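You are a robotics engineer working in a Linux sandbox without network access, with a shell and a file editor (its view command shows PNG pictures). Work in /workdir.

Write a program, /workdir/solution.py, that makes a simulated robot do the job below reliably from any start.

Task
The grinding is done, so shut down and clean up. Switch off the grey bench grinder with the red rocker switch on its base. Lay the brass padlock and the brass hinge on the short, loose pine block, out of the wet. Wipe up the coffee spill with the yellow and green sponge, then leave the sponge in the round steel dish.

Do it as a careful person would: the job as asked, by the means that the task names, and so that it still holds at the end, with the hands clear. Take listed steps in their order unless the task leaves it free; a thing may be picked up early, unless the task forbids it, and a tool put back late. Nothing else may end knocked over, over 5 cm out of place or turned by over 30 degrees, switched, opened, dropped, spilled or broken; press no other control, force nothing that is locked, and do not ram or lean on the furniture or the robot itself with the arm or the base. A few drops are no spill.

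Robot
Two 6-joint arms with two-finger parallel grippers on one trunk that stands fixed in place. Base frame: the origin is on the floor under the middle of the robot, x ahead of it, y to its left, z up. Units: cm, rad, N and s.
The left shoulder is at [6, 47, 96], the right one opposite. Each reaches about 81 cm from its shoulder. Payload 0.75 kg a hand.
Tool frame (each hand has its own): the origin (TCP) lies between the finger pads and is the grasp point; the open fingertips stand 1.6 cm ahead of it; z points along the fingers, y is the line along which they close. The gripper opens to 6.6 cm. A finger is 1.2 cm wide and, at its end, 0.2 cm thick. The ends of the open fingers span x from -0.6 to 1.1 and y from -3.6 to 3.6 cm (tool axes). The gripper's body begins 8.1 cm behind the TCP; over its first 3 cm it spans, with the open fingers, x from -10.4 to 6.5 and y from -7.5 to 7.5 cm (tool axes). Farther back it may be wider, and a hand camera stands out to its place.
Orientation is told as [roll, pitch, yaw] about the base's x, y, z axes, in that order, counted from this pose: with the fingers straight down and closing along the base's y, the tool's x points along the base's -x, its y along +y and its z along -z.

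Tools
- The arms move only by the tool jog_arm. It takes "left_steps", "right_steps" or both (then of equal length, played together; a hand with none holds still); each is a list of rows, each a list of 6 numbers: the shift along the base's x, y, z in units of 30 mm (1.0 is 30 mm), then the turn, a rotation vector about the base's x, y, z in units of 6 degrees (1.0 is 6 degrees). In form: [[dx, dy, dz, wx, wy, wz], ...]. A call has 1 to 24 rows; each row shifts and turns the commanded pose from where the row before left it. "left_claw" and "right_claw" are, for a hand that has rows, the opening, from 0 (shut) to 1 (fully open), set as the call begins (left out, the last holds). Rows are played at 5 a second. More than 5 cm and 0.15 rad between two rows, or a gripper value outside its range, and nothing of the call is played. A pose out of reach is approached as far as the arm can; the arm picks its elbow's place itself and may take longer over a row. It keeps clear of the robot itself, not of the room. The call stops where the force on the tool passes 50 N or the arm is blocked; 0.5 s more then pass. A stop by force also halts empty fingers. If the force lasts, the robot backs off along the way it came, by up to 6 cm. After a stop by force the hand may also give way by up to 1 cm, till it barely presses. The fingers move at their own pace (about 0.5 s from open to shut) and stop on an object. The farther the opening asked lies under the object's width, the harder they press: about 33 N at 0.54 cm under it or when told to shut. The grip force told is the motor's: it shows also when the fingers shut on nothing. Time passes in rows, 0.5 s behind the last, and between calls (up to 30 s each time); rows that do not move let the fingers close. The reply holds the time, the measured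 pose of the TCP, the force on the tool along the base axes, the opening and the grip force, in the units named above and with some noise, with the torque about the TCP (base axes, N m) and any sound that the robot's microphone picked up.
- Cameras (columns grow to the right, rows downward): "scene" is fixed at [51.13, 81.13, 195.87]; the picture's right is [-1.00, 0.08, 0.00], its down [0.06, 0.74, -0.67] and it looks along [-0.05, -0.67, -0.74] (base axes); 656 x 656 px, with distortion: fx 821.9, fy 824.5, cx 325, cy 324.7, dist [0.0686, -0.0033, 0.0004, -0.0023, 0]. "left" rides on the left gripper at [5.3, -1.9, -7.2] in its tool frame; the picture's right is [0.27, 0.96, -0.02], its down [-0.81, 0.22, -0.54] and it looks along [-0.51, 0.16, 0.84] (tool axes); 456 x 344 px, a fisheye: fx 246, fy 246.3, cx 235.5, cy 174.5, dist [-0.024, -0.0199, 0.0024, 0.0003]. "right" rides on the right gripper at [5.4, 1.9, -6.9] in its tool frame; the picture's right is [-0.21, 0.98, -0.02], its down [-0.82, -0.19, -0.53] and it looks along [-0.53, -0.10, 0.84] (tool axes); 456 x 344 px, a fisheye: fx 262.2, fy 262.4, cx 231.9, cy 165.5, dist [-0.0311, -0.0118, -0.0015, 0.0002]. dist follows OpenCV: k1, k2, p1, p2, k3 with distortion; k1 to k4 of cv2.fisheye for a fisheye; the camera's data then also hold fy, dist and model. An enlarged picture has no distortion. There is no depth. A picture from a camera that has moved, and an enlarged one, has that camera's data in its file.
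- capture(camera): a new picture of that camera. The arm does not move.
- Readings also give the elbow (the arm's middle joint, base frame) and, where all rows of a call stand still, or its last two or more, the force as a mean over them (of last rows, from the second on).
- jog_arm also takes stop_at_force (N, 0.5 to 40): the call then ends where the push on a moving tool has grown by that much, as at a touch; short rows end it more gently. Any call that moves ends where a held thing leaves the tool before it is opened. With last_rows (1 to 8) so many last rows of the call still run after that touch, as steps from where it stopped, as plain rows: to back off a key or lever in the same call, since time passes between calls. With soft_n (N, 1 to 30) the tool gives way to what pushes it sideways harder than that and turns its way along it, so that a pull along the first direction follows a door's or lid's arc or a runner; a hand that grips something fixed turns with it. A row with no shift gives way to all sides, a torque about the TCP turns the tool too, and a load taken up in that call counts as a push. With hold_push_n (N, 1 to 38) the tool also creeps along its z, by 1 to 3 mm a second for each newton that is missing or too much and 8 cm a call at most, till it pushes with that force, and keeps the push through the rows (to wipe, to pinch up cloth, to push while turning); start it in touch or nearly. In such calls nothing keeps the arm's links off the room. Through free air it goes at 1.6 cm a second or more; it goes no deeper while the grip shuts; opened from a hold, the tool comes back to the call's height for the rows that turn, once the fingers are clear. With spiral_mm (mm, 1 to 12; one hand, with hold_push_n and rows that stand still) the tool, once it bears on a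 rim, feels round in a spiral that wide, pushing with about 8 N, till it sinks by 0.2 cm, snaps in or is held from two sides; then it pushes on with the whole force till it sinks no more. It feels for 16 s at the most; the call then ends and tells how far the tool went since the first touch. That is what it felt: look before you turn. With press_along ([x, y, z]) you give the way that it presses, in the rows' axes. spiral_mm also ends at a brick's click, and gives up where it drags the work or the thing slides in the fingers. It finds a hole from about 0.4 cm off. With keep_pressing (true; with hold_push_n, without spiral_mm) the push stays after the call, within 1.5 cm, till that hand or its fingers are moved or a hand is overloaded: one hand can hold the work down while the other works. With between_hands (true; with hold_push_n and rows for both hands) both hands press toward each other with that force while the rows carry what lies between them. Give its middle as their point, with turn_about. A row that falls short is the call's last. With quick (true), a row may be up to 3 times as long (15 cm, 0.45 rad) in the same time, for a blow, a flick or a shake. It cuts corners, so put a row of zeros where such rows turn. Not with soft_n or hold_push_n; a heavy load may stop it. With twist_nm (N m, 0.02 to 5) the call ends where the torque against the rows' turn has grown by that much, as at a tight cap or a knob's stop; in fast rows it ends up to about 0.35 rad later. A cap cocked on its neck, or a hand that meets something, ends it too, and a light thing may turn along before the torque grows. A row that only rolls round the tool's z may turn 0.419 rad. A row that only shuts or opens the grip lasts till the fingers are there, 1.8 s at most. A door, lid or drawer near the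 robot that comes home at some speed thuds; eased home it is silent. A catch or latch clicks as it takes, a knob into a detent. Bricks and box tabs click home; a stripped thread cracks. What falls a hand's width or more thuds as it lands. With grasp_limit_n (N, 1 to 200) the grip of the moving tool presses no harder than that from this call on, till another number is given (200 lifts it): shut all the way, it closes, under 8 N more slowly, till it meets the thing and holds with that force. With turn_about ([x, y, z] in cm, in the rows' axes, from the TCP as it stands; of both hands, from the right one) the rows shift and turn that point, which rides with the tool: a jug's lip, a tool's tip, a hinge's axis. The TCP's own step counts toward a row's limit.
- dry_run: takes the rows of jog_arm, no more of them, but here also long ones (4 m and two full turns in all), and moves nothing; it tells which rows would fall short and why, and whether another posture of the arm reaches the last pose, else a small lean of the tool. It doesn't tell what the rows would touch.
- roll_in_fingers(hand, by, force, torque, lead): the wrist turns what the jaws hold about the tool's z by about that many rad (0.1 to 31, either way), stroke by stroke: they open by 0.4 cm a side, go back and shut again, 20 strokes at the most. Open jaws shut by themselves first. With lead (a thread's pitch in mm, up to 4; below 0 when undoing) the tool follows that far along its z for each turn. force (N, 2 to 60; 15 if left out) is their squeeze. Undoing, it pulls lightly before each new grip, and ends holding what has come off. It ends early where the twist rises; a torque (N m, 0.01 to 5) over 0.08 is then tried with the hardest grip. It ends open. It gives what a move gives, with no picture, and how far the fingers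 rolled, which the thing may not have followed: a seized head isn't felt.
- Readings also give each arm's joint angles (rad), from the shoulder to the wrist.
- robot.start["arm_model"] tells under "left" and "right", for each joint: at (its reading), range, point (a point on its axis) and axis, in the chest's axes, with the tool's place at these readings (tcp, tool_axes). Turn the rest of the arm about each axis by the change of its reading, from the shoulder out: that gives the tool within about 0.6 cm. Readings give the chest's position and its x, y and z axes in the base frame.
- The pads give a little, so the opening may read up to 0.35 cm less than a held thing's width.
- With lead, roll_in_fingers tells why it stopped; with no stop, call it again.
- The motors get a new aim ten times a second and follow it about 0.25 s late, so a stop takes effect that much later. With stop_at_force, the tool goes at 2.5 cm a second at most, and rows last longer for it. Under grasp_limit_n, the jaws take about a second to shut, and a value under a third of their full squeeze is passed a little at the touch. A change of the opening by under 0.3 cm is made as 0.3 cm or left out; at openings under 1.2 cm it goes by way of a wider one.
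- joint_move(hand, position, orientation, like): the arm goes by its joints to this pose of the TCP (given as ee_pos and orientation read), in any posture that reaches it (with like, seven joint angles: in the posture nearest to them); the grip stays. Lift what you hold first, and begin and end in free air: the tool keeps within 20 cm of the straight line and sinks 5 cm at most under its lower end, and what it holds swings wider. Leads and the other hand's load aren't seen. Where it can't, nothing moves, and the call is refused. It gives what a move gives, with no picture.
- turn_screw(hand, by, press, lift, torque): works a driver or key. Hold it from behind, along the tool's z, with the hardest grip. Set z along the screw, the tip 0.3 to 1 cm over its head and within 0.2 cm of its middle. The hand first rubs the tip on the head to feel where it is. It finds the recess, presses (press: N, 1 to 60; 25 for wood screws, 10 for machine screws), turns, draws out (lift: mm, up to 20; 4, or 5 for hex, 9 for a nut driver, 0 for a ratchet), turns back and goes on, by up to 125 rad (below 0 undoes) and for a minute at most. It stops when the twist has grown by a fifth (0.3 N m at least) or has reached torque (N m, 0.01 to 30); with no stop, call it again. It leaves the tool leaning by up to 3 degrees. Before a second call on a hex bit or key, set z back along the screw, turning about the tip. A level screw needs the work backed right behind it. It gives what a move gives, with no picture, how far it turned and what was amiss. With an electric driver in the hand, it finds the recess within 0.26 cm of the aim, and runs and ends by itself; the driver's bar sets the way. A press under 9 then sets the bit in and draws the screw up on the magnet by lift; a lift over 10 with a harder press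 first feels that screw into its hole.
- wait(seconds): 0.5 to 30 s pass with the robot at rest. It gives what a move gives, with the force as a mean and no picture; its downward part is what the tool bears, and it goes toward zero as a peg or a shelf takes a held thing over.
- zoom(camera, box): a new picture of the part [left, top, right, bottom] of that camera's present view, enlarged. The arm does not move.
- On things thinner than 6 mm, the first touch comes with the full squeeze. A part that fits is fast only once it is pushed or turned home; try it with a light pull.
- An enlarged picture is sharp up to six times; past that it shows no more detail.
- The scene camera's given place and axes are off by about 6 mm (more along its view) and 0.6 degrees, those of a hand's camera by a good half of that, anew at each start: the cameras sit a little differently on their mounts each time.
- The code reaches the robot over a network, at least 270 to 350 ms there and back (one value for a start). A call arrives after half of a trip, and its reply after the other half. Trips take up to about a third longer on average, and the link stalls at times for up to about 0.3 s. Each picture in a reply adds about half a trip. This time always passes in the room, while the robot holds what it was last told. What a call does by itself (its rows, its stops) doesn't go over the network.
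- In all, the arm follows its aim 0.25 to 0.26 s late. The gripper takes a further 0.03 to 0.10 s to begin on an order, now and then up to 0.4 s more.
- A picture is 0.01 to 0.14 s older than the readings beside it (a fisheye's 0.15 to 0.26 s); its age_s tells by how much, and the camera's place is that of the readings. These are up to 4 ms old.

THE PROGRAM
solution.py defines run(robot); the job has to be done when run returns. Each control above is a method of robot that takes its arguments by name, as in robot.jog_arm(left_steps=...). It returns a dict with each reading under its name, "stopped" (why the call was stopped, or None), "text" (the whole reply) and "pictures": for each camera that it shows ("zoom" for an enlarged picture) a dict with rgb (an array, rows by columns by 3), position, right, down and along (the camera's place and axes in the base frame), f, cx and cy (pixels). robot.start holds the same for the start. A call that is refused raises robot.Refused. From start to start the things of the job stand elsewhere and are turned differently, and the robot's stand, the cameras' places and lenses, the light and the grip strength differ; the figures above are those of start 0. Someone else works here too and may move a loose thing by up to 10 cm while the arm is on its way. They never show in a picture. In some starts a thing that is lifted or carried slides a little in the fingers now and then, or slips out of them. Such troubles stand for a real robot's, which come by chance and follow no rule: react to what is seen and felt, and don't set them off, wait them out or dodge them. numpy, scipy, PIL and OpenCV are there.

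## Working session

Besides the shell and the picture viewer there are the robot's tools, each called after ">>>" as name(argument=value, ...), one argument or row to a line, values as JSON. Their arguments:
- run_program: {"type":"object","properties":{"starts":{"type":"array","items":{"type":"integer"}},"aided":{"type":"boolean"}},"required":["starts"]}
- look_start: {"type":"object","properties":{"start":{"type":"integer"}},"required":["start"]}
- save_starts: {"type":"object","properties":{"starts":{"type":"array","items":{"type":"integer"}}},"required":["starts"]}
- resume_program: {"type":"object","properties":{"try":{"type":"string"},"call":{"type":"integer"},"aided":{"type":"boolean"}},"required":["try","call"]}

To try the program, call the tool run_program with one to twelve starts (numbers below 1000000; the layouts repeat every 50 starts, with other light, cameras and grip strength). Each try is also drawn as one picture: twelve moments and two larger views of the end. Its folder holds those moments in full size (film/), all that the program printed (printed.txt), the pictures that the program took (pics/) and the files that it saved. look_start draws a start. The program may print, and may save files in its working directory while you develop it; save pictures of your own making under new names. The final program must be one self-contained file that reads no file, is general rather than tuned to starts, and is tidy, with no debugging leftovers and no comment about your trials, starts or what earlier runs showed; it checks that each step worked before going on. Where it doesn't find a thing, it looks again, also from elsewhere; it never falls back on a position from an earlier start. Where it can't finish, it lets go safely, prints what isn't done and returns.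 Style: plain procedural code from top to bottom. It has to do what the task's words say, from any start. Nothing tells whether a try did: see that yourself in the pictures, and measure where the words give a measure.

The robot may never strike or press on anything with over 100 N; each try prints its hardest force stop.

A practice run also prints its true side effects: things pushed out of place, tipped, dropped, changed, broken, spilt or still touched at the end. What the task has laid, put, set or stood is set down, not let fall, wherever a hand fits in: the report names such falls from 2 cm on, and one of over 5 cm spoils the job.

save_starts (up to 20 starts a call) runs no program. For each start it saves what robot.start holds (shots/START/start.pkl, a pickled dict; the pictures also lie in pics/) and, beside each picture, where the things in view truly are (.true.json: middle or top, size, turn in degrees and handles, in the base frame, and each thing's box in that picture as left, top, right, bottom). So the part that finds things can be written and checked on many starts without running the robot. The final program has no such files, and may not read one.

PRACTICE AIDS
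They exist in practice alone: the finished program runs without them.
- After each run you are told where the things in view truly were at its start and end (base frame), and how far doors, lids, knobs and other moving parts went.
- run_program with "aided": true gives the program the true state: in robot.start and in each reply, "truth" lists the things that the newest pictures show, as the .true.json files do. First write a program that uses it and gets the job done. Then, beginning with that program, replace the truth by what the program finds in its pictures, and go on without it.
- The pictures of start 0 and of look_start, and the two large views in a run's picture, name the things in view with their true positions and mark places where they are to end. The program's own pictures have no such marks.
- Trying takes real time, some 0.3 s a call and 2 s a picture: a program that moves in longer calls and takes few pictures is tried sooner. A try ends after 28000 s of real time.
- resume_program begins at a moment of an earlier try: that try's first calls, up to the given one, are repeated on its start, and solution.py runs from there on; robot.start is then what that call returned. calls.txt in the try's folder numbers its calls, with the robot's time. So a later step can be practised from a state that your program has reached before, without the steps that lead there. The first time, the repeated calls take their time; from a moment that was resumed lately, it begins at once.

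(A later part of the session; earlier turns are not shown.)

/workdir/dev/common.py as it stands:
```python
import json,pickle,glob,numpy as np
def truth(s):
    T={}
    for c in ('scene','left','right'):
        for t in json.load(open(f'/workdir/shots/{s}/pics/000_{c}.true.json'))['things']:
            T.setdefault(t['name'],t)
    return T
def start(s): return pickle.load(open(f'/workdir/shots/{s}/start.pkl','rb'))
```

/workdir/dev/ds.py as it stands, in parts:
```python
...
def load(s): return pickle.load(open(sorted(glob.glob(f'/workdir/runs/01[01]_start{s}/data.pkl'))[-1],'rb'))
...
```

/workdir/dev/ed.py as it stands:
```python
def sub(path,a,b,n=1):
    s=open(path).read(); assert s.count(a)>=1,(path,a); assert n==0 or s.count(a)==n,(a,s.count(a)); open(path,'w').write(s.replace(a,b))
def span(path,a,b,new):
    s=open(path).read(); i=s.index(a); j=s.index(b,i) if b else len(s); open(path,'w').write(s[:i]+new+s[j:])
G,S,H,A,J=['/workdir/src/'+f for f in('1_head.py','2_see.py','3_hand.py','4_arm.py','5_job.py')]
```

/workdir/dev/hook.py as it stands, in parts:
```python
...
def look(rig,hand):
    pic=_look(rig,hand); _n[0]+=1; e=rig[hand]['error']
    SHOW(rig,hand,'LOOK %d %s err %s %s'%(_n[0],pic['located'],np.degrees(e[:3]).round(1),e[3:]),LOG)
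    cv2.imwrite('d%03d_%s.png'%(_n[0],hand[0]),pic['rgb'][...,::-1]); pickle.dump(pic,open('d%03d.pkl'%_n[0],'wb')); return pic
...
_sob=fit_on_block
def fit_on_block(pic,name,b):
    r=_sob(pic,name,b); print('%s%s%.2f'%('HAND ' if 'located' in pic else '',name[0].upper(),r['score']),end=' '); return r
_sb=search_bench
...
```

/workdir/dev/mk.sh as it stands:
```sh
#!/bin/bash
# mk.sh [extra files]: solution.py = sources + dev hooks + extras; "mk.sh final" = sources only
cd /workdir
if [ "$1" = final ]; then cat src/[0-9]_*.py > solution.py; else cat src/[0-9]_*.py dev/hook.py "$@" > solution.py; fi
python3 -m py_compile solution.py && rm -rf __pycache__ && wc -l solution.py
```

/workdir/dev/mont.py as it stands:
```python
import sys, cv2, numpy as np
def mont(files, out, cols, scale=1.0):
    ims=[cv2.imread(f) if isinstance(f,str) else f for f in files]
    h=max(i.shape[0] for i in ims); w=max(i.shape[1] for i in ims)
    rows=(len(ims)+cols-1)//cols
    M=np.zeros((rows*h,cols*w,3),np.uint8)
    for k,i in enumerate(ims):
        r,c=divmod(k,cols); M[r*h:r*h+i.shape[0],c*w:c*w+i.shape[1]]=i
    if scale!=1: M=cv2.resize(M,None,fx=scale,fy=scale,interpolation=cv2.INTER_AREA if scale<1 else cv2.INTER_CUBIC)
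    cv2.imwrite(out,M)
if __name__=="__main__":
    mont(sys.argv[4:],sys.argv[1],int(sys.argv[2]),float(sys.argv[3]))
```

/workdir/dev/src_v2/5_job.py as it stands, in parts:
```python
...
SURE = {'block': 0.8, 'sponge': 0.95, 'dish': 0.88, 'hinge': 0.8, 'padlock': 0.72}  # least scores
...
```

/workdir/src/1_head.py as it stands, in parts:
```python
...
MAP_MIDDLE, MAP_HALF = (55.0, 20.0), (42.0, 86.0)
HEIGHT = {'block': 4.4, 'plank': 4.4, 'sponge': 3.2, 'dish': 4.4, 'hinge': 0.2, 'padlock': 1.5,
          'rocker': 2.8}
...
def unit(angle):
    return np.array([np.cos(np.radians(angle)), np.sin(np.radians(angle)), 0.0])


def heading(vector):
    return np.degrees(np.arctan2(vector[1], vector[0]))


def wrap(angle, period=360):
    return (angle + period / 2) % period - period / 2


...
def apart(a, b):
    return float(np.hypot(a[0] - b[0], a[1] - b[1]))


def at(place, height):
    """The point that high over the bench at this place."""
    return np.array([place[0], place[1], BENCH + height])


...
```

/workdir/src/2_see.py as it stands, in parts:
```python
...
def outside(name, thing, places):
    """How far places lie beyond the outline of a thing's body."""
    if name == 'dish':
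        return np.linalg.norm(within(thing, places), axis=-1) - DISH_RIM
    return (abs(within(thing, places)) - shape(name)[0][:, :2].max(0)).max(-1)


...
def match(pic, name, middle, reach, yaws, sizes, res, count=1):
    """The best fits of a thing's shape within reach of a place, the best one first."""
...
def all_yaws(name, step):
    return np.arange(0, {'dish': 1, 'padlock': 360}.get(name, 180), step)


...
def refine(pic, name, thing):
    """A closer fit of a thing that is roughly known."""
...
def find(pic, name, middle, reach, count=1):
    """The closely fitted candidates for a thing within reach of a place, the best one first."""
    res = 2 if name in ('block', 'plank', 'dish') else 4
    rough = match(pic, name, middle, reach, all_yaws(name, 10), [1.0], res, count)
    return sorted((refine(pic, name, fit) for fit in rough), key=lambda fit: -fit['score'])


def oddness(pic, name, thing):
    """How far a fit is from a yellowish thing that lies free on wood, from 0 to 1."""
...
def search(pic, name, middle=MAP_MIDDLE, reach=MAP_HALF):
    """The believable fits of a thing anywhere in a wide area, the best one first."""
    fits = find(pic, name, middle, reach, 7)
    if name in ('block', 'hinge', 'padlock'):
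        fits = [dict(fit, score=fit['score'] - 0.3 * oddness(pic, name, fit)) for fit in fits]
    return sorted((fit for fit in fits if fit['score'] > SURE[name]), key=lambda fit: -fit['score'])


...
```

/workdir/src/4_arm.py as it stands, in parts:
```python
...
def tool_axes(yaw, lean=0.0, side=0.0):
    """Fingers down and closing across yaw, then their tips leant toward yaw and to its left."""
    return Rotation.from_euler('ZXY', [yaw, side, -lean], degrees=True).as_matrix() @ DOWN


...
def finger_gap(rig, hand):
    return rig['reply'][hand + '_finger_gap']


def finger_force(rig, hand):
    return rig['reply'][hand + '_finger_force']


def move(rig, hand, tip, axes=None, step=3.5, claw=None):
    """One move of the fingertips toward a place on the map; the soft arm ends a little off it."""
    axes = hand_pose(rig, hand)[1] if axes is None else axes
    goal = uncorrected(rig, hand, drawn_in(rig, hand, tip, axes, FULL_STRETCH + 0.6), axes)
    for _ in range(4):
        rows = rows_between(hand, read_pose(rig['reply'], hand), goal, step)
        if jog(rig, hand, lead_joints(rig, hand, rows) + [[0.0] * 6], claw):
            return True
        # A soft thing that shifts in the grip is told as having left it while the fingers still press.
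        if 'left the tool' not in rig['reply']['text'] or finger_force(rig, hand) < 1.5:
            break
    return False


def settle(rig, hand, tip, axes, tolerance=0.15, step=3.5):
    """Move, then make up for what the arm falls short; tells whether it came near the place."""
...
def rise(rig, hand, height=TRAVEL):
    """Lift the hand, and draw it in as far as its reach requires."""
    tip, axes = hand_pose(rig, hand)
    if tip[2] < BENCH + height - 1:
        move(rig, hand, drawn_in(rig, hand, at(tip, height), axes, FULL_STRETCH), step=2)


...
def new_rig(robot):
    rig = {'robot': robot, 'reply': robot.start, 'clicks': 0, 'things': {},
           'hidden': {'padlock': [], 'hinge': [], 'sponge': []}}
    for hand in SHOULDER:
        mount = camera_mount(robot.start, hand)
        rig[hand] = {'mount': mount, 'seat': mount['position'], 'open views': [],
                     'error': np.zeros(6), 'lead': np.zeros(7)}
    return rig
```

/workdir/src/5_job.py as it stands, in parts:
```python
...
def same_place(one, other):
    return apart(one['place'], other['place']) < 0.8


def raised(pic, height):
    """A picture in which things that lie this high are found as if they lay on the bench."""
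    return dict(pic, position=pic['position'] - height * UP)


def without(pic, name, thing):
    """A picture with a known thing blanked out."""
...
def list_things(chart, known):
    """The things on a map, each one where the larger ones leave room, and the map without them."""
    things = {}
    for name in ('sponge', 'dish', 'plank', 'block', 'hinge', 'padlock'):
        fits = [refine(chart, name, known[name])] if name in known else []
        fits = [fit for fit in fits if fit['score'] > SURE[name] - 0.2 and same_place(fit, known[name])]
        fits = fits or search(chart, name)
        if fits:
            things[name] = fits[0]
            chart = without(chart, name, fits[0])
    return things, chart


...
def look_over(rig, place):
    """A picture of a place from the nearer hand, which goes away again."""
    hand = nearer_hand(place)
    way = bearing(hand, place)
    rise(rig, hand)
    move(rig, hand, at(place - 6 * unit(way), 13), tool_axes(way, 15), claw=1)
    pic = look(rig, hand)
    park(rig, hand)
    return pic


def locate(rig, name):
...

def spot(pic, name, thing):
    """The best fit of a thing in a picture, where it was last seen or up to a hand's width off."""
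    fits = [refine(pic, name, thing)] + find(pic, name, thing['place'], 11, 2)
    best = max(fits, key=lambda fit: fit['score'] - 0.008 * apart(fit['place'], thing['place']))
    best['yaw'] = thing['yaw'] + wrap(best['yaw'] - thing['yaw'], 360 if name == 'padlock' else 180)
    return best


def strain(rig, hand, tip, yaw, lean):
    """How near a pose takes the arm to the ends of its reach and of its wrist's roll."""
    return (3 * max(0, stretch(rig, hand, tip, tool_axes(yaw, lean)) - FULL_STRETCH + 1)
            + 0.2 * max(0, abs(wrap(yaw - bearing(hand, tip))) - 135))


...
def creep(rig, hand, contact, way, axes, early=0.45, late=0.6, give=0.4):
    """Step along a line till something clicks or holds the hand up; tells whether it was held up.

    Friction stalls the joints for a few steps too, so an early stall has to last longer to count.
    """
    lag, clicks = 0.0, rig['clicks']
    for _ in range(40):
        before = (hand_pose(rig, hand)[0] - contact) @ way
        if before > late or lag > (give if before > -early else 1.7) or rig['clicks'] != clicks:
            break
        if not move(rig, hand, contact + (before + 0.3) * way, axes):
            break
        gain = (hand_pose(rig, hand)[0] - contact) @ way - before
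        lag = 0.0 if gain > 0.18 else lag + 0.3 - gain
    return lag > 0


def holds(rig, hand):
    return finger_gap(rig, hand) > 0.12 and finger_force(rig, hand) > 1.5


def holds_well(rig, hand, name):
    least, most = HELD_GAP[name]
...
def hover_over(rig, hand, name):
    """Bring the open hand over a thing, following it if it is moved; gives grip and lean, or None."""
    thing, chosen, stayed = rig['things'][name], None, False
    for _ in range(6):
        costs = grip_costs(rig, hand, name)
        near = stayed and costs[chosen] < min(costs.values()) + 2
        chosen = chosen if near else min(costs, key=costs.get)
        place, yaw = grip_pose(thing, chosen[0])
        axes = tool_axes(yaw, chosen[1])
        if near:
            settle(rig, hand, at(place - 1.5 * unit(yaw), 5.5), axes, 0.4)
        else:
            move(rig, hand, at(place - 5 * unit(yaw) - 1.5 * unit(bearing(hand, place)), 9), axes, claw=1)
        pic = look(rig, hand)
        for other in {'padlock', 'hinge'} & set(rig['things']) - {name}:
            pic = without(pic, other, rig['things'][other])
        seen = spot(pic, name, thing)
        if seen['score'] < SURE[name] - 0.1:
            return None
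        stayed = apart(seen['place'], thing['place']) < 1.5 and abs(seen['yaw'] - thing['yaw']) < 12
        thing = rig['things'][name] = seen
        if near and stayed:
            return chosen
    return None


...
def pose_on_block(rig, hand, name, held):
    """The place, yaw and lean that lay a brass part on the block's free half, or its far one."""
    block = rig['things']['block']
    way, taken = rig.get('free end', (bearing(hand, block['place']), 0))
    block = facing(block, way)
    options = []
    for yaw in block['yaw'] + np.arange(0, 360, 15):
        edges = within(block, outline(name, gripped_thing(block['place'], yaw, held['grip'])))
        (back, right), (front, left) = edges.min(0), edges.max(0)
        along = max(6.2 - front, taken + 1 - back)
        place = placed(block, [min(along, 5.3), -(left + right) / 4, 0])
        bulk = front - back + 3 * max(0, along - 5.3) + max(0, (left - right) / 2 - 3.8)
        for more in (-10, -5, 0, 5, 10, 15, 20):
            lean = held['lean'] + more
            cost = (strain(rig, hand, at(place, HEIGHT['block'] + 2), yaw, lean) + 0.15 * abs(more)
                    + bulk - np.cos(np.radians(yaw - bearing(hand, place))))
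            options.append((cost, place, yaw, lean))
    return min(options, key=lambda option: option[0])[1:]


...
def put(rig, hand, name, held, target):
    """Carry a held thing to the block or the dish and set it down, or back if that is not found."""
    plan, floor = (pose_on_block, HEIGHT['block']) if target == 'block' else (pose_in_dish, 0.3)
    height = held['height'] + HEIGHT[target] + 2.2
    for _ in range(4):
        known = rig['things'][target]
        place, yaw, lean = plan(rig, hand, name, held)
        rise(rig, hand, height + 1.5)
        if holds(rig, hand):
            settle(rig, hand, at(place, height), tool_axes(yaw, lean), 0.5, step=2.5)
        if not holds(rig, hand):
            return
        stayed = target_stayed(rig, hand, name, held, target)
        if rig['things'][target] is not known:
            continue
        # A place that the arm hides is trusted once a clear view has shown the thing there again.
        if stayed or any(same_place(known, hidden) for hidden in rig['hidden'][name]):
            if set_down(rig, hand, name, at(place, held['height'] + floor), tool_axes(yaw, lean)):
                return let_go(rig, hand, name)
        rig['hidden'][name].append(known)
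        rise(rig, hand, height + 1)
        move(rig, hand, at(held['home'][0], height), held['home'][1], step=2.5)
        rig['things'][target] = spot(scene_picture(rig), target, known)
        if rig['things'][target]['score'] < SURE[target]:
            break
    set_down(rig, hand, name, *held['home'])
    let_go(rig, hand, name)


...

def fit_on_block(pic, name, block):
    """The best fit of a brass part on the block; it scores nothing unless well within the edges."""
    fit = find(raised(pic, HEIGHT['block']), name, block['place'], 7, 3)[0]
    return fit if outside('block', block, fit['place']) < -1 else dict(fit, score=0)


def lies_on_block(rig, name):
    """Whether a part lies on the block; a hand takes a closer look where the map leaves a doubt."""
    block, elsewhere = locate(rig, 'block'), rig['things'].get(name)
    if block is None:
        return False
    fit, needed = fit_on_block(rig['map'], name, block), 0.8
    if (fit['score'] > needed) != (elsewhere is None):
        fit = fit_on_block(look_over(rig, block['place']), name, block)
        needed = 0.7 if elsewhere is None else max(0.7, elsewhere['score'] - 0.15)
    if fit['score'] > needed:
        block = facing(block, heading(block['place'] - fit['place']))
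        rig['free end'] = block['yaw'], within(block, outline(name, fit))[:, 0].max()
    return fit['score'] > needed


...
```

View /workdir/dev/m1.png

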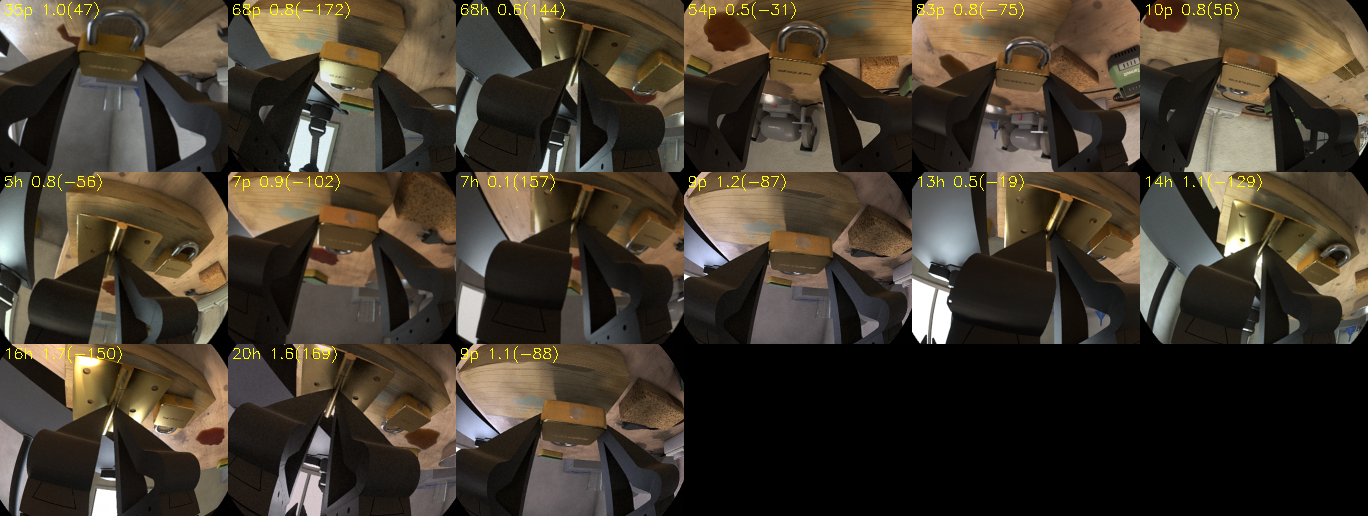

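```bash
cd /workdir && grep take_stock runs/037_start26/log.txt | while read l; do echo "$l" | grep -o "blo={[^}]*}" || echo none; done; grep -n "^def holds" -A4 src/5_job.py | head -5; cat > /tmp/e.py <<'E'
exec(open('dev/ed.py').read())
sub(J,'''def holds(rig, hand):
    return finger_gap(rig, hand) > 0.12 and finger_force(rig, hand) > 1.5


''','')
sub(A,'''def move(rig''','''def holds(rig, hand):
    return finger_gap(rig, hand) > 0.12 and finger_force(rig, hand) > 1.5


def move(rig''')
sub(A,"or finger_force(rig, hand) < 1.5:","or not holds(rig, hand):")
sub(J,'''        lag = 0.0 if gain > 0.18 else lag + 0.3 - gain
''','''        lag = 0.0 if gain > 0.18 else lag + 0.3 - gain
        if lag > 0.2 and rig['reply'][hand + '_contact_force'][2] > 13:
            break
''')
span(J,'def spot(','def strain','''def spot(pic, name, thing, others=()):
    """The best fit of a thing in a picture, where it was last seen or up to a hand's width off."""
    fits = [refine(pic, name, thing)]
    for other in others:
        pic = without(pic, *other)
    fits += find(pic, name, thing['place'], 11, 2)
    best = max(fits, key=lambda fit: fit['score'] - 0.008 * apart(fit['place'], thing['place']))
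    best['yaw'] = thing['yaw'] + wrap(best['yaw'] - thing['yaw'], 360 if name == 'padlock' else 180)
    return best


''')
sub(J,'''        pic = look(rig, hand)
        for other in {'padlock', 'hinge'} & set(rig['things']) - {name}:
            pic = without(pic, other, rig['things'][other])
        seen = spot(pic, name, thing)
''','''        seen = spot(look(rig, hand), name, thing, others)
''')
sub(J,'''    thing, chosen, stayed = rig['things'][name], None, False
''','''    thing, chosen, stayed = rig['things'][name], None, False
    others = [other for other in rig['things'].items() if other[0] != name]
''')
sub(J,"along = max(6.2 - front, taken + 1 - back)","along = max(6.5 - front, taken + 1.8 - back)")
sub(J,'''        rise(rig, hand, height + 1.5)
        if holds(rig, hand):
            settle(rig, hand, at(place, height), tool_axes(yaw, lean), 0.5, step=2.5)
''','''        rise(rig, hand, height + 1.5)
        if holds(rig, hand) and target == 'block':
            # Over the block the camera sees little of the bench, so the turned hand is located before.
            before = place + 11 * unit(heading(held['home'][0] - place))
            move(rig, hand, at(before, height + 1), tool_axes(yaw, lean), step=2.5)
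            look(rig, hand)
        if holds(rig, hand):
            settle(rig, hand, at(place, height), tool_axes(yaw, lean), 0.5, step=2.5)
''')
sub(J,'''tool_axes(yaw, lean)):
                return let_go''','''tool_axes(yaw, lean)):
                rig['laid'][name] = place - known['place']
                return let_go''')
span(J,'def fit_on_block','def lies_on_block','''def fit_on_block(rig, pic, name):
    """The best fit of a brass part well within the block's edges; it counts more where it was laid."""
    block = rig['things']['block']
    fits = find(raised(pic, HEIGHT['block']), name, block['place'], 7, 3)
    for fit in fits:
        if outside('block', block, fit['place']) > -1:
            fit['score'] = 0
        elif name in rig['laid'] and apart(fit['place'], block['place'] + rig['laid'][name]) < 2:
            fit['score'] += 0.2
    return max(fits, key=lambda fit: fit['score'])


''')
sub(J,"fit_on_block(rig['map'], name, block)","fit_on_block(rig, rig['map'], name)")
sub(J,"fit_on_block(look_over(rig, block['place']), name, block)","fit_on_block(rig, look_over(rig, block['place']), name)")
sub(A,"'things': {},\n","'things': {}, 'laid': {},\n")
sub(J,'''        fits = [fit for fit in fits if fit['score'] > SURE[name] - 0.2 and same_place(fit, known[name])]
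        fits = fits or search(chart, name)
''','''        fits = [fit for fit in fits if fit['score'] > SURE[name] - 0.2]
        if not fits or not same_place(fits[0], known[name]):
            fits = search(chart, name) or fits
''')
sub('dev/hook.py','''def fit_on_block(pic,name,b):
    r=_sob(pic,name,b);''','''def fit_on_block(rig,pic,name):
    r=_sob(rig,pic,name);''')
E
python3 /tmp/e.py; dev/mk.sh
```

```text
blo={pla=[36.2 66.8 86. ] yaw=4.70 siz=1.00 sco=1.13}
blo={pla=[36.2 66.8 86. ] yaw=4.70 siz=1.00 sco=1.13}
blo={pla=[35.6 66.8 86. ] yaw=4.70 siz=1.00 sco=1.17}
blo={pla=[35.6 66.8 86. ] yaw=4.70 siz=1.00 sco=1.16}
blo={pla=[35.6 66.8 86. ] yaw=4.70 siz=1.00 sco=1.18}
none
blo={pla=[35.6 66.8 86. ] yaw=4.00 siz=1.00 sco=1.16}
blo={pla=[35.6 66.8 86. ] yaw=4.00 siz=1.00 sco=1.17}
blo={pla=[35.6 66.8 86. ] yaw=4.00 siz=1.00 sco=1.17}
blo={pla=[35.6 66.8 86. ] yaw=4.00 siz=1.00 sco=1.15}
blo={pla=[35.6 66.8 86. ] yaw=4.00 siz=1.00 sco=1.17}
162:def holds(rig, hand):
163-    return finger_gap(rig, hand) > 0.12 and finger_force(rig, hand) > 1.5
164-
165-
166:def holds_well(rig, hand, name):
1547 solution.py
```

```bash
cd /workdir && grep -B1 take_stock runs/037_start26/log.txt | grep -v '^--' | sed -n 9,14p | cut -c1-420
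```

```text
SURVEY 38
> take_stock -> {spo={pla=[64.1 21.7 86. ] yaw=117.30 siz=1.00 sco=1.59} dis={pla=[71.9 39.  86. ] yaw=0 siz=1.00 sco=1.42} blo={pla=[35.6 66.8 86. ] yaw=4.70 siz=1.00 sco=1.18}}
SURVEY 55
> take_stock -> {spo={pla=[71.8 39.2 86. ] yaw=174.00 siz=1.02 sco=1.48} dis={pla=[71.6 39.  86. ] yaw=0 siz=1.00 sco=0.99}}
SURVEY 65
> take_stock -> {spo={pla=[71.8 39.2 86. ] yaw=174.00 siz=1.02 sco=1.48} dis={pla=[71.6 39.  86. ] yaw=0 siz=1.00 sco=0.98} blo={pla=[35.6 66.8 86. ] yaw=4.00 siz=1.00 sco=1.16}}
```

```bash
cd /workdir && cat > /tmp/t.py <<'E'
exec(open('/workdir/dev/ds.py').read())
import pickle,glob,re
r='runs/037_start26'
b={'place':np.array([35.6,66.8,86]),'yaw':4.7,'size':1.0}
for f in sorted(glob.glob(r+'/map0[3-5]*.pkl')+[r+'/d039.pkl'],key=lambda f:f[-7:]):
    p=pickle.load(open(f,'rb')); s=refine(p,'block',b); print(f[-10:],s['place'].round(1),round(s['yaw']),s['size'],round(s['score'],2))
    if s['score']>0.65: b=s
print([(f['place'].round(1),round(f['score'],2),round(oddness(p,'block',f),2)) for f in find(p,'block',MAP_MIDDLE,MAP_HALF,7)])
print([(f['place'].round(1),round(f['score'],2)) for f in match(p,'block',MAP_MIDDLE,MAP_HALF,all_yaws('block',10),[1.0],2,7)])
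E
python3 /tmp/t.py
```

```text
map035.pkl [35.6 66.8 86. ] 5 1.0 0.98
map038.pkl [35.6 66.8 86. ] 5 1.0 1.16
6/d039.pkl [36.1 66.4 86. ] 5 0.94 0.36
map046.pkl [35.6 66.9 86. ] 3 1.0 0.4
map048.pkl [35.6 66.7 86. ] 3 1.0 0.23
map050.pkl [35.6 66.8 86. ] 5 1.0 1.16
map055.pkl [35.4 66.9 86. ] 5 1.04 0.36
[(array([31.8, 51.5, 86. ]), np.float32(0.77), np.float64(1.0)), (array([32.2, 50. , 86. ]), np.float32(0.73), np.float64(1.0)), (array([61.5, 62.1, 86. ]), np.float32(0.59), np.float32(0.09)), (array([ 54.6, 103.2,  86. ]), np.float32(0.57), np.float64(0.0)), (array([42.8, 64.5, 86. ]), np.float32(0.57), np.float64(0.0)), (array([57.2, 94.8, 86. ]), np.float32(0.51), np.float64(0.0)), (array([58.1, 61.9, 86. ]), np.float32(0.5), np.float32(0.09))]
[(array([33. , 49.5, 86. ]), 0.48), (array([ 54.5, 103. ,  86. ]), 0.47), (array([43., 64., 86.]), 0.47), (array([61.5, 62. , 86. ]), 0.46), (array([57. , 94.5, 86. ]), 0.39), (array([31., 53., 86.]), 0.37), (array([57.5, 61.5, 86. ]), 0.36)]
```

```bash
cd /workdir && python3 -c "
import pickle,cv2,numpy as np
cv2.imwrite('dev/m1.png',np.hstack([cv2.resize(pickle.load(open('runs/037_start26/map%03d.pkl'%k,'rb'))['rgb'][...,::-1],(440,440),interpolation=cv2.INTER_AREA) for k in (38,55,65)]))"; grep -B4 "SURVEY 55" runs/037_start26/log.txt | cut -c1-150;  grep -B1 "SURVEY 38" runs/037_start26/log.txt | cut -c1-150
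```

```text
LOOK 53 True err [-0.1  2.3 -0.1] [-2.   -0.87  0.01] t523 l [70.43 39.09  5.13] r64.9 ylS [-7.5 40.3 -1.7] W53.6 F [ 9. -1. -4.] gap 6.6 0.1 
  rise[4] t525 l [70.72 39.1  10.59] r65.2 ylS [-7.9 40.2 -2.1] W55.3 F [-2. -0. -8.] gap 6.6 0.0 
> put left sponge dish -> None
  park[29] t530 l [41.58 22.32 18.08] r43.3 ylS [-45.5  22.5  -0.1] W45.6 F [ 14. -10.   4.] gap 6.6 0.1 
SURVEY 55
  park[31] t298 l [ 9.14 21.1  22.93] r26.1 ylS [-82.6  -1.3  -2. ] W42.6 F [ -1.  10. -10.] gap 2.33 0.1 
SURVEY 38
```

View /workdir/dev/m1.png

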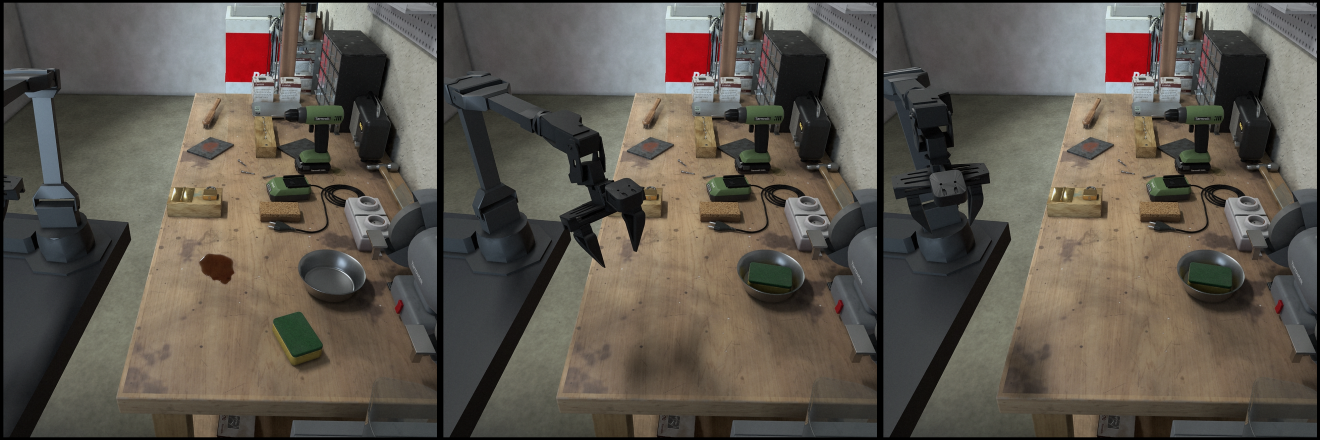

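```bash
cd /workdir && grep -n "" runs/037_start26/calls.txt | awk '/ 52[0-9]\.| 53[0-9]\./' | cut -c1-300 | head -8; grep -h "park\[" runs/03[4-7]*/log.txt | awk '{gsub(/[\[\]]/," "); if ($5>12) print}' | cut -c1-200
```

```text
316:316 520.6 s jog_arm
317:317 520.9 s capture
318:318 522.8 s jog_arm
319:319 523.1 s capture
320:320 525.0 s jog_arm
321:321 525.4 s zoom
322:322 528.6 s jog_arm
323:323 530.4 s jog_arm
  park 29  t530 l  41.58 22.32 18.08  r43.3 ylS  -45.5  22.5  -0.1  W45.6 F   14. -10.   4.  gap 6.6 0.1 
  park 15  t546 l  33.94 26.06 17.57  r34.9 ylS  -43.4  14.   -2.   W42.1 F    1.   0. -10.  gap 6.6 0.0  'left hand out of reach, approached as far as the arm can: row 4 (row 4: joint 4 at its end (1
  park 11  t559 l  26.86 29.25 22.33  r27.4 ylS  -40.3   0.5  -4.7  W43.9 F   9. -5.  4.  gap 6.6 0.1  'left hand out of reach, approached as far as the arm can: row 4 (row 4: joint 4, 6 at its end (1
  park 8  t579 l  20.7  24.64 22.25  r26.8 ylS  -56.6   0.5  -5.2  W43.2 F    9. -10.   8.  gap 6.6 0.0  'left hand out of reach, approached as far as the arm can: row 3 (row 3: joint 4 at its end (1 
  park 17  t596 l  31.52 38.53 16.98  r26.9 ylS  -17.8   7.6  -4.8  W38.1 F    0.   0. -10.  gap 6.6 0.0  'left hand out of reach, approached as far as the arm can: row 6 (row 6: joint 4, 6 at its end
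  park 14  t609 l  29.65 35.09 21.78  r26.5 ylS  -26.4  -0.2  -5.2  W43.4 F  13. -4.  6.  gap 6.6 0.1  'left hand out of reach, approached as far as the arm can: row 5 (row 5: joint 4, 6 at its end (1
  park 10  t631 l  24.9  28.53 21.89  r26.4 ylS  -43.   -0.2  -5.7  W43.3 F   8. -5.  2.  gap 6.6 0.0  'left hand out of reach, approached as far as the arm can: row 3 (row 3: joint 4, 6 at its end (1
  park 12  t646 l  21.87 26.21 21.22  r26.2 ylS  -52.4   2.4  -4.7  W41.7 F   1.  2. -9.  gap 6.6 0.2  'left hand out of reach, approached as far as the arm can: row 7 (row 7: joint 4 at its end (1 is
  park 13  t659 l  28.34 32.19 21.79  r26.8 ylS  -34.7  -1.2  -5.2  W43.9 F  10. -5.  2.  gap 6.6 0.1  'left hand out of reach, approached as far as the arm can: row 5 (row 5: joint 4, 6 at its end (1
  park 9  t682 l  21.93 25.77 22.14  r26.5 ylS  -53.1  -0.3  -5.8  W43.6 F   9. -8.  5.  gap 6.6 0.2  'left hand out of reach, approached as far as the arm can: row 4 (row 4: joint 4 at its end (1 is 
  park 18  t697 l  31.65 38.5  17.36  r27.0 ylS  -17.4   8.1  -4.7  W38.3 F  -3.  2. -9.  gap 6.6 0.1  'left hand out of reach, approached as far as the arm can: row 7 (row 7: joint 4, 6 at its end (1
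  park 13  t710 l  30.13 35.05 21.6   r26.9 ylS  -26.   -0.6  -5.   W43.6 F   6. -1. -2.  gap 6.6 0.0  'left hand out of reach, approached as far as the arm can: row 4 (row 4: joint 4, 6 at its end (1
  park 10  t733 l  25.62 29.34 22.13  r26.4 ylS  -40.7  -0.2  -5.4  W43.4 F   9. -5.  4.  gap 6.6 0.1  'left hand out of reach, approached as far as the arm can: row 3 (row 3: joint 4, 6 at its end (1
  park 13  t747 l  28.   32.51 19.63  r26.3 ylS  -33.3   4.   -4.4  W40.4 F   -1.   2. -10.  gap 6.6 0.1  'left hand out of reach, approached as far as the arm can: row 5 (row 5: joint 4, 6 at its end
  park 13  t760 l  28.24 32.38 21.93  r26.6 ylS  -32.6  -0.6  -4.9  W43.5 F   8. -3.  1.  gap 6.6 0.1  'left hand out of reach, approached as far as the arm can: row 5 (row 5: joint 4, 6 at its end (1
  park 9  t783 l  21.79 25.77 22.24  r26.5 ylS  -51.3   0.1  -5.7  W43.3 F   9. -8.  5.  gap 6.6 0.2  'left hand out of reach, approached as far as the arm can: row 4 (row 4: joint 4, 6 at its end (1 
  park 13  t797 l  26.98 30.76 19.66  r26.5 ylS  -36.6   4.8  -4.5  W40.3 F  -2.  2. -9.  gap 6.6 0.0  'left hand out of reach, approached as far as the arm can: row 6 (row 6: joint 4, 6 at its end (1
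  park 8  t800 l  22.39 26.5  20.5   r26.2 ylS  -49.5   3.9  -5.3  W40.9 F   -3.   5. -10.  gap 6.6 0.0  'left hand out of reach, approached as far as the arm can: row 3 (row 3: joint 4, 6 at its end 
```

```bash
cd /workdir && grep -h "out of reach" runs/037_start26/log.txt | sed -n '1p;2p;4p' | cut -c1-420; grep -c "out of reach" runs/03[1-7]*/log.txt | grep -v ":0"; python3 - <<'E'
import pickle,numpy as np
s=pickle.load(open('/workdir/shots/26/start.pkl','rb'))
print(np.round(s['arm_model']['left']['range'],2).tolist(), s['left_joint angles'])
E
sed -n 320,326p runs/037_start26/calls.txt; grep -h "out of reach" runs/03[1-7]*/log.txt | awk '{print $1}' | sed 's/\[.*//' | sort | uniq -c
```

```text
  wipe[5] t406 l [41.62 44.08  1.54] r35.7 ylS [-6.6 41.2  0.4] W24.3 F [12.  9.  6.] gap 3.64 9.3 ["left hand out of reach, approached as far as the arm can: row 3 (row 3: the arm can't take that pose from this posture; short by 0.5 cm and 0.0 rad)"]
  wipe_spill[8] t411 l [42.96 41.44  7.74] r37.4 ylS [-8.2 37.4 -2.4] W29.7 F [-7. -1. -5.] gap 3.72 6.9 ['left hand out of reach, approached as far as the arm can: row 2 (row 2: joint 4, 6 at its end (1 is at the shoulder); short by 2.2 cm and 0.035 rad)']
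  wipe[4] t417 l [43.44 41.47  9.12] r37.8 ylS [-8.3 38.1 -2.2] W30.5 F [-12.   1.  -1.] gap 3.72 7.4 ['left hand out of reach, approached as far as the arm can: row 1 (row 1: joint 4, 6 at its end (1 is at the shoulder); short by 1.5 cm and 0.035 rad)']
runs/037_start26/log.txt:120
[[-3.05, 3.05], [-1.82, 1.22], [0.0, 0.0], [0.03, 3.11], [-3.05, 3.05], [-1.83, 2.2], [-3.05, 3.05]] [0.188, -0.281, 0.0, 1.525, 0.0, 1.908, 0.187]
320 525.0 s jog_arm
321 525.4 s zoom
322 528.6 s jog_arm
323 530.4 s jog_arm
324 530.7 s zoom
325 531.2 s zoom
326 531.7 s zoom
     33 LOOK
     13 creep
      6 look_over
     17 park
      5 put
     25 search_bench
      1 set_down
     19 wipe
      1 wipe_spill
```

```bash
cd /workdir && awk '/pick left sponge/{c++} c==1' runs/037_start26/log.txt | sed 's/left hand out of reach, approached as far as the arm can: //; s/(1 is at the shoulder)//' | cut -c1-200 | awk 'NR<=24 || (NR>=38 && NR<=48)'; awk '/SURVEY 55/{c++} c==1' runs/037_start26/log.txt | sed 's/left hand out of reach, approached as far as the arm can: //; s/(1 is at the shoulder)//' | grep "^  " | cut -c1-220 | head -8
```

```text
> pick left sponge -> {gri=(-1.42,0) lea=40 hei=1.60 hom=([65.  21.4 87.6],arr3)}
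  rise[6] t356 l [65.17 21.33  8.4 ] r64.5 ylS [-63.5  39.9  -0.2] W57.9 F [-4.  1. -9.] gap 3.58 7.8 
  wipe[12] t360 l [45.46 35.42  9.73] r41.1 ylS [-7.1 40.2  2.2] W32.8 F [14. -3. -2.] gap 3.58 7.6 
  wipe[3] t361 l [45.14 35.52  8.21] r40.8 ylS [-6.8 40.1  0.2] W31.7 F [ 1. -3.  7.] gap 3.58 7.0 
LOOK 45 True err [-1.3 -1.7 -0.7] [-1.02 -0.86  1.02] t361 l [45.12 35.26  8.82] r40.8 ylS [-9.1 41.5 -1.6] W31.7 F [ 1. -3.  7.] gap 3.58 7.0 
  wipe[5] t364 l [45.61 35.66  4.3 ] r41.2 ylS [-7.  40.1 -0.4] W30.8 F [ 3. -1.  5.] gap 3.58 7.7 
  wipe[3] t365 l [45.51 35.56  2.69] r41.1 ylS [-6.9 39.7  0.1] W30.4 F [ 3. -1.  5.] gap 3.58 7.6 
  wipe[2] t366 l [45.57 35.64  1.98] r41.2 ylS [-6.8 40.5 -0.2] W30.0 F [ 3. -2.  4.] gap 3.59 7.8 
  wipe[2] t367 l [45.61 35.57  1.56] r41.2 ylS [-7.1 40.4  0.3] W30.0 F [ 2. -0.  6.] gap 3.62 8.1 
  wipe[6] t369 l [46.1  39.13  1.22] r40.9 ylS [-7.7 40.5 -0.3] W29.4 F [10. -8.  0.] gap 3.62 8.1 
  wipe[5] t371 l [46.14 43.81  1.1 ] r40.3 ylS [-6.7 39.3  0. ] W29.2 F [-1. -5. -2.] gap 3.63 8.8 
  wipe[6] t373 l [47.19 47.94  1.41] r41.2 ylS [-6.9 40.1 -0.6] W30.2 F [-12.  -6.   6.] gap 3.62 9.0 
  wipe[5] t375 l [46.86 45.61  1.14] r40.9 ylS [-5.9 40.1  0.3] W29.6 F [13.  4.  0.] gap 3.61 8.4 
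  wipe[5] t377 l [46.18 41.81  1.17] r40.5 ylS [-7.2 39.8  0.3] W29.3 F [11.  0. -2.] gap 3.61 8.3 
  wipe[3] t378 l [44.04 41.6   1.21] r38.4 ylS [-7.3 40.1  0. ] W27.2 F [16. -1. -1.] gap 3.6 8.2 
  wipe[4] t380 l [43.38 39.32  1.35] r38.2 ylS [-6.6 39.7  0.2] W27.1 F [13.  1. -1.] gap 3.61 8.4 
  wipe[5] t382 l [43.06 35.87  1.52] r38.7 ylS [-6.8 40.4  0. ] W27.6 F [-10.   8.   4.] gap 3.61 8.5 
  wipe[6] t384 l [43.5  39.06  1.24] r38.3 ylS [-7.9 40.7 -0.4] W26.9 F [11. -8. -1.] gap 3.61 8.7 
  wipe[6] t386 l [43.8  44.36  1.17] r37.9 ylS [-6.8 39.3  0.5] W27.0 F [-4. -5. -5.] gap 3.61 8.3 
  wipe[6] t388 l [44.74 47.88  1.39] r38.7 ylS [-7.1 40.5 -0.8] W27.7 F [-12.  -8.   5.] gap 3.62 9.6 
  wipe[5] t390 l [44.35 46.26  1.08] r38.4 ylS [-5.5 39.9  0.3] W27.2 F [13.  7.  1.] gap 3.61 8.7 
  wipe[5] t391 l [43.47 41.81  1.19] r37.8 ylS [-7.6 39.5 -0.2] W26.8 F [10.  1. -4.] gap 3.61 8.1 
  wipe[3] t393 l [41.46 42.18  1.31] r35.8 ylS [-6.9 40.3 -0.2] W24.6 F [14. -0. -1.] gap 3.6 8.5 
  wipe[4] t395 l [40.77 39.41  1.36] r35.6 ylS [-6.6 40.3  0.9] W24.5 F [ 9.  4. -0.] gap 3.61 8.6 
  wipe[4] t417 l [43.44 41.47  9.12] r37.8 ylS [-8.3 38.1 -2.2] W30.5 F [-12.   1.  -1.] gap 3.72 7.4 ['row 1 (row 1: joint 4, 6 at its end ; short by 1.5 cm and 0.035 rad)']
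  wipe[4] t418 l [43.72 41.44  9.07] r38.1 ylS [-8.2 38.1 -2.2] W30.7 F [-13.   1.  -1.] gap 3.72 7.2 ['row 1 (row 1: joint 4, 6 at its end ; short by 1.4 cm and 0.035 rad)']
  wipe[3] t419 l [44.   41.47  8.97] r38.4 ylS [-8.5 38.5 -1.8] W30.8 F [-12.   5.  -2.] gap 3.72 6.8 ['row 1 (row 1: joint 4, 6 at its end ; short by 2.1 cm and 0.052 rad)']
  wipe[3] t420 l [44.25 41.41  8.85] r38.7 ylS [-8.6 38.5 -1.6] W30.9 F [-13.   5.  -1.] gap 3.72 7.4 ['row 1 (row 1: joint 4, 6 at its end ; short by 2.2 cm and 0.052 rad)']
LOOK 47 True err [-0.1  2.3 -0.2] [-2.12 -0.24  0.12] t420 l [43.15 42.04  7.95] r37.5 ylS [-8.1 34.4 -1. ] W30.9 F [-13.   5.  -1.] gap 3.72 7.4 ['row 1 (row 1: joint 4, 6 at its end ; short by 2.2 c
  wipe[7] t422 l [43.5  41.91  7.81] r37.8 ylS [-7.6 34.9 -1.6] W31.0 F [-12.   0.  -0.] gap 3.72 6.7 ['row 1 (row 1: joint 4, 6 at its end ; short by 0.8 cm and 0.017 rad)']
  wipe[9] t424 l [43.74 41.91  7.42] r38.1 ylS [-7.6 35.1 -1.5] W30.9 F [ 3. -1.  7.] gap 3.72 7.1 ['row 2 (row 2: joint 4, 6 at its end ; short by 0.8 cm and 0.017 rad)']
  wipe[9] t425 l [43.65 41.93  6.41] r38.0 ylS [-7.5 34.9 -1.5] W30.5 F [3. 1. 7.] gap 3.72 6.8 ['row 2 (row 2: joint 4, 6 at its end ; short by 0.7 cm and 0.017 rad)']
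  wipe[9] t426 l [43.33 41.88  5.42] r37.7 ylS [-7.6 34.3 -1.5] W30.0 F [3. 1. 7.] gap 3.72 7.2 ['row 2 (row 2: joint 4, 6 at its end ; short by 0.8 cm and 0.017 rad)']
  wipe[6] t427 l [45.09 42.47  3.6 ] r39.3 ylS [-6.2 36.5 -1.1] W30.0 F [-0. -1.  5.] gap 3.72 7.2 ['row 3 (row 3: joint 4, 6 at its end ; short by 1.2 cm and 0.035 rad)']
  wipe[6] t429 l [47.46 46.25  1.21] r41.5 ylS [-3.4 39.   0.2] W30.5 F [-13.  -1.   5.] gap 3.74 7.3 ["row 5 (row 5: the arm can't take that pose from this posture; short by 0.6 cm and 0.0 rad)"]
  look_over[9] t544 l [42.16 32.17 16.25] r39.1 ylS [-29.3  19.7  -1.1] W42.3 F [14. -5.  6.] gap 6.6 0.1 ['row 5 (row 5: joint 4 at its end ; short by 2.8 cm and 0.105 rad)']
  park[15] t546 l [33.94 26.06 17.57] r34.9 ylS [-43.4  14.   -2. ] W42.1 F [  1.   0. -10.] gap 6.6 0.0 ['row 4 (row 4: joint 4 at its end ; short by 2.3 cm and 0.052 rad)']
  search_bench[6] t548 l [28.45 24.16 19.45] r32.0 ylS [-50.3   9.1  -3.3] W42.8 F [ 0.  0. -9.] gap 6.6 0.1 ['row 3 (row 3: joint 4 at its end ; short by 3.2 cm and 0.087 rad)']
  search_bench[3] t550 l [28.06 27.   21.01] r29.8 ylS [-45.2   4.8  -3.2] W43.7 F [ -1.  -0. -10.] gap 6.6 0.1 ['row 2 (row 2: joint 4 at its end ; short by 2.4 cm and 0.14 rad)']
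  search_bench[5] t552 l [30.76 32.82 21.8 ] r28.5 ylS [-30.2   2.1  -3.4] W44.2 F [ -0.  -0. -10.] gap 6.6 0.0 ['row 3 (row 3: joint 4, 6 at its end ; short by 2.1 cm and 0.087 rad)']
  search_bench[8] t554 l [32.09 35.82 21.79] r28.4 ylS [-23.7   1.6  -3.4] W44.2 F [ 8. -4.  2.] gap 6.6 0.1 ['row 3 (row 3: joint 4, 6 at its end ; short by 3.1 cm and 0.122 rad)']
  search_bench[11] t556 l [33.42 39.72 21.86] r28.4 ylS [-15.5   1.2  -3.3] W44.2 F [12. -2.  5.] gap 6.6 0.1 ['row 2 (row 2: joint 4, 6 at its end ; short by 1.9 cm and 0.087 rad)']
  park[11] t559 l [26.86 29.25 22.33] r27.4 ylS [-40.3   0.5  -4.7] W43.9 F [ 9. -5.  4.] gap 6.6 0.1 ['row 4 (row 4: joint 4, 6 at its end ; short by 1.2 cm and 0.052 rad)']
```

```bash
cd /workdir && cat > solution.py <<'E'
import numpy as np
def show(r):
    print(r['left_ee_pos'],r['left_orientation'],r['left_joint angles'],[l[:300] for l in r['text'].split('\n') if not l.startswith(('time_s','left_','right_','chest'))])
def run(robot):
    show(robot.start)
    show(robot.jog_arm(left_steps=[[0]*6]))
    print(robot.dry_run(left_steps=[[-0.5,0.3,0.2,0,0,0]]*8)['text'][:600])
    show(robot.jog_arm(left_steps=[[-0.5,0.3,0.2,0,0,0]]*8))
    show(robot.jog_arm(left_steps=[[0]*6]))
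E
grep -n " 40[0-9]\.. s\| 39[0-9]\.. s" runs/037_start26/calls.txt | tr '\n' ' '; awk '/pick left sponge/{c++} c==1' runs/037_start26/log.txt | sed 's/left hand out of reach, approached as far as the arm can: //; s/(1 is at the shoulder)//' | cut -c1-190 | awk '(NR>=25 && NR<=34) || (NR>=66 && NR<=80)'
```

```text
219:219 391.4 s jog_arm 220:220 393.1 s jog_arm 221:221 394.8 s jog_arm 222:222 396.6 s jog_arm 223:223 398.4 s jog_arm 224:224 400.3 s jog_arm 225:225 402.5 s jog_arm 226:226 404.3 s jog_arm 227:227 405.7 s jog_arm 228:228 408.1 s jog_arm   wipe[5] t397 l [40.84 36.49  1.33] r36.4 ylS [-6.5 40.1  0.3] W25.4 F [-8. 11.  7.] gap 3.63 9.2 
  wipe[5] t398 l [40.95 39.35  1.1 ] r35.8 ylS [-8.2 40.3 -0.9] W24.5 F [11. -9.  1.] gap 3.62 8.8 
  wipe[5] t400 l [41.41 44.36  1.1 ] r35.5 ylS [-5.9 40.9  0.7] W24.1 F [ 8. -5.  2.] gap 3.61 8.2 
  wipe[7] t402 l [42.29 48.64  1.47] r36.3 ylS [-7.9 38.9 -0.9] W26.1 F [-11.  -8.   4.] gap 3.62 9.1 
  wipe[5] t404 l [41.64 46.38  1.48] r35.6 ylS [-5.6 40.4  0.4] W24.6 F [13.  8.  2.] gap 3.62 8.9 
  wipe[5] t406 l [41.62 44.08  1.54] r35.7 ylS [-6.6 41.2  0.4] W24.3 F [12.  9.  6.] gap 3.64 9.3 ["row 3 (row 3: the arm can't take that pose from this posture; short by 0.5 cm and 0.0 rad
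  wipe[5] t408 l [43.56 41.77  1.51] r37.9 ylS [-7.8 39.8 -0.8] W26.9 F [-18.  14.  15.] gap 3.78 8.3 
  rise[6] t410 l [42.98 41.31  7.72] r37.4 ylS [-8.5 37.7 -2.2] W29.6 F [  0.  -1. -11.] gap 3.72 6.7 
  wipe_spill[8] t411 l [42.96 41.44  7.74] r37.4 ylS [-8.2 37.4 -2.4] W29.7 F [-7. -1. -5.] gap 3.72 6.9 ['row 2 (row 2: joint 4, 6 at its end ; short by 2.2 cm and 0.035 rad)']
SCENE 46
  wipe[7] t460 l [43.23 45.37  1.21] r37.3 ylS [-1.7 39.3 -0.1] W26.3 F [10. -2. -1.] gap 3.74 7.3 ['row 2 (row 2: joint 4, 6 at its end ; short by 0.7 cm and 0.0 rad)']
  wipe[2] t461 l [43.22 45.13  1.24] r37.3 ylS [-1.9 40.6  0.3] W25.9 F [11.  0.  2.] gap 3.74 7.7 
  wipe[4] t462 l [44.3  45.17  1.51] r38.3 ylS [-2.2 41.   0.2] W26.9 F [-11.  -2.   3.] gap 3.73 7.3 ['row 3 (row 3: joint 4, 6 at its end ; short by 1.2 cm and 0.017 rad)']
  rise[6] t464 l [44.23 45.15  8.61] r38.3 ylS [-2.7 40.6 -1.1] W29.7 F [  0.  -1. -11.] gap 3.72 7.5 
  wipe_spill[8] t467 l [43.56 54.69  8.3 ] r38.3 ylS [-2.6 41.  -0.2] W30.0 F [-10.  -5.  -1.] gap 3.72 7.3 
SCENE 48
> still_wet -> []
> pose_in_dish left sponge -> ([70.5 39.2 86. ],-6.92,40)
  rise[3] t470 l [43.48 54.97  9.47] r38.3 ylS [-2.2 40.7 -0.4] W30.7 F [ -0.  -1. -10.] gap 3.72 6.9 
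  put[16] t474 l [69.61 40.05  7.23] r64.0 ylS [-7.4 39.3 -1.8] W53.7 F [-24.   2.  -3.] gap 3.72 7.4 ['row 15 (row 15: joint 4, 6 at its end ; short by 1.4 cm and 0.035 rad)']
  put[2] t475 l [70.04 39.84  7.67] r64.4 ylS [-7.7 39.6 -2.1] W54.1 F [-24.   2.  -4.] gap 3.72 6.9 ['row 1 (row 1: joint 4, 6 at its end ; short by 0.9 cm and 0.035 rad)']
  put[2] t476 l [70.14 39.62  7.75] r64.6 ylS [-7.8 39.6 -1.7] W54.3 F [-17.   2.  -1.] gap 3.72 7.1 ['row 1 (row 1: joint 4, 6 at its end ; short by 0.8 cm and 0.035 rad)']
  put[2] t477 l [70.19 39.57  7.78] r64.6 ylS [-7.8 39.7 -1.9] W54.3 F [-19.   2.  -2.] gap 3.72 7.3 ['row 1 (row 1: joint 4, 6 at its end ; short by 0.6 cm and 0.035 rad)']
  put[2] t478 l [70.38 39.59  8.01] r64.8 ylS [-7.7 40.4 -1.8] W54.3 F [-8.  1.  2.] gap 3.72 6.4 ['row 1 (row 1: joint 4, 6 at its end ; short by 0.5 cm and 0.035 rad)']
LOOK 49 True err [-0.1  2.4 -0.1] [-2.07 -0.84  0.04] t478 l [70.43 38.99  7.93] r64.9 ylS [-7.7 40.3 -1.8] W54.3 F [-8.  1.  2.] gap 3.72 6.4 ['row 1 (row 1: joint 4, 6 at its end ; short b
```

>>> resume_program(
  try="037_start26",
  call=323,
)

```text
start 26: the program ran to its end; ended at 535 s after 4 calls; force stops 0; side effects: none; picture: runs/038_start26/film.png
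truly, at the start (base frame, cm): bench grinder switch middle [85.8, 32.0, 88.4], turned to 7.0 degrees (shut -7.0, open 7.0); padlock middle [46.7, 81.8, 86.3], turned -54.0 degrees; pine block middle [36.7, 66.7, 87.8], turned -174.0 degrees; hinge middle [32.0, 87.4, 85.9], turned 170.0 degrees; sponge middle [64.8, 22.3, 87.2]; steel parts dish middle [73.1, 40.7, 87.8], turned -32.0 degrees
truly, at the end (base frame, cm): bench grinder switch middle [85.8, 32.0, 88.4], turned to -7.0 degrees (shut -7.0, open 7.0); padlock middle [40.3, 67.8, 90.7], turned 4.0 degrees; pine block middle [36.1, 66.7, 87.8], turned -175.0 degrees; hinge middle [31.2, 66.4, 90.3], turned -175.0 degrees; sponge middle [72.2, 39.5, 87.6]; steel parts dish middle [72.1, 39.8, 87.8], turned -41.0 degrees
truly, parts that move: bench grinder switch turns from -7 (shut) to 7 (open) degrees: 7 at the start, -7 to 7 on the way, -7 at the end; bench grinder wheels turns from 0 (shut) to 180 (open) degrees: 555388 at the start, 555388 to 1.36858e+06 on the way, 1.36858e+06 at the end; driver chuck turns from 0 (shut) to 360 (open) degrees: 0 at the start, 0 to 0 on the way, 0 at the end; driver trigger slides from 0 (shut) to 7 (open) mm: -0 at the start, -0 to -0 on the way, -0 at the end
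[43.27, 23.48, 105.63] [0.032, -0.419, -0.805] [0.527, 0.007, 0.0, 1.635, -3.051, -1.091, 2.845] ["left joints allow a turn about the tool's z of: [5.76, -0.175]"]
[43.27, 23.49, 105.62] [0.032, -0.419, -0.805] [0.527, 0.007, 0.0, 1.635, -3.051, -1.091, 2.845] ["left joints allow a turn about the tool's z of: [5.76, -0.175]"]
every row is in reach
[31.45, 30.66, 111.37] [0.035, -0.431, -0.811] [0.511, -0.45, 0.0, 1.892, -3.047, -1.279, 2.841] ["left joints allow a turn about the tool's z of: [5.76, -0.175]"]
[31.38, 30.69, 111.33] [0.035, -0.43, -0.81] [0.511, -0.452, 0.0, 1.894, -3.047, -1.281, 2.841] ["left joints allow a turn about the tool's z of: [5.76, -0.175]"]
```

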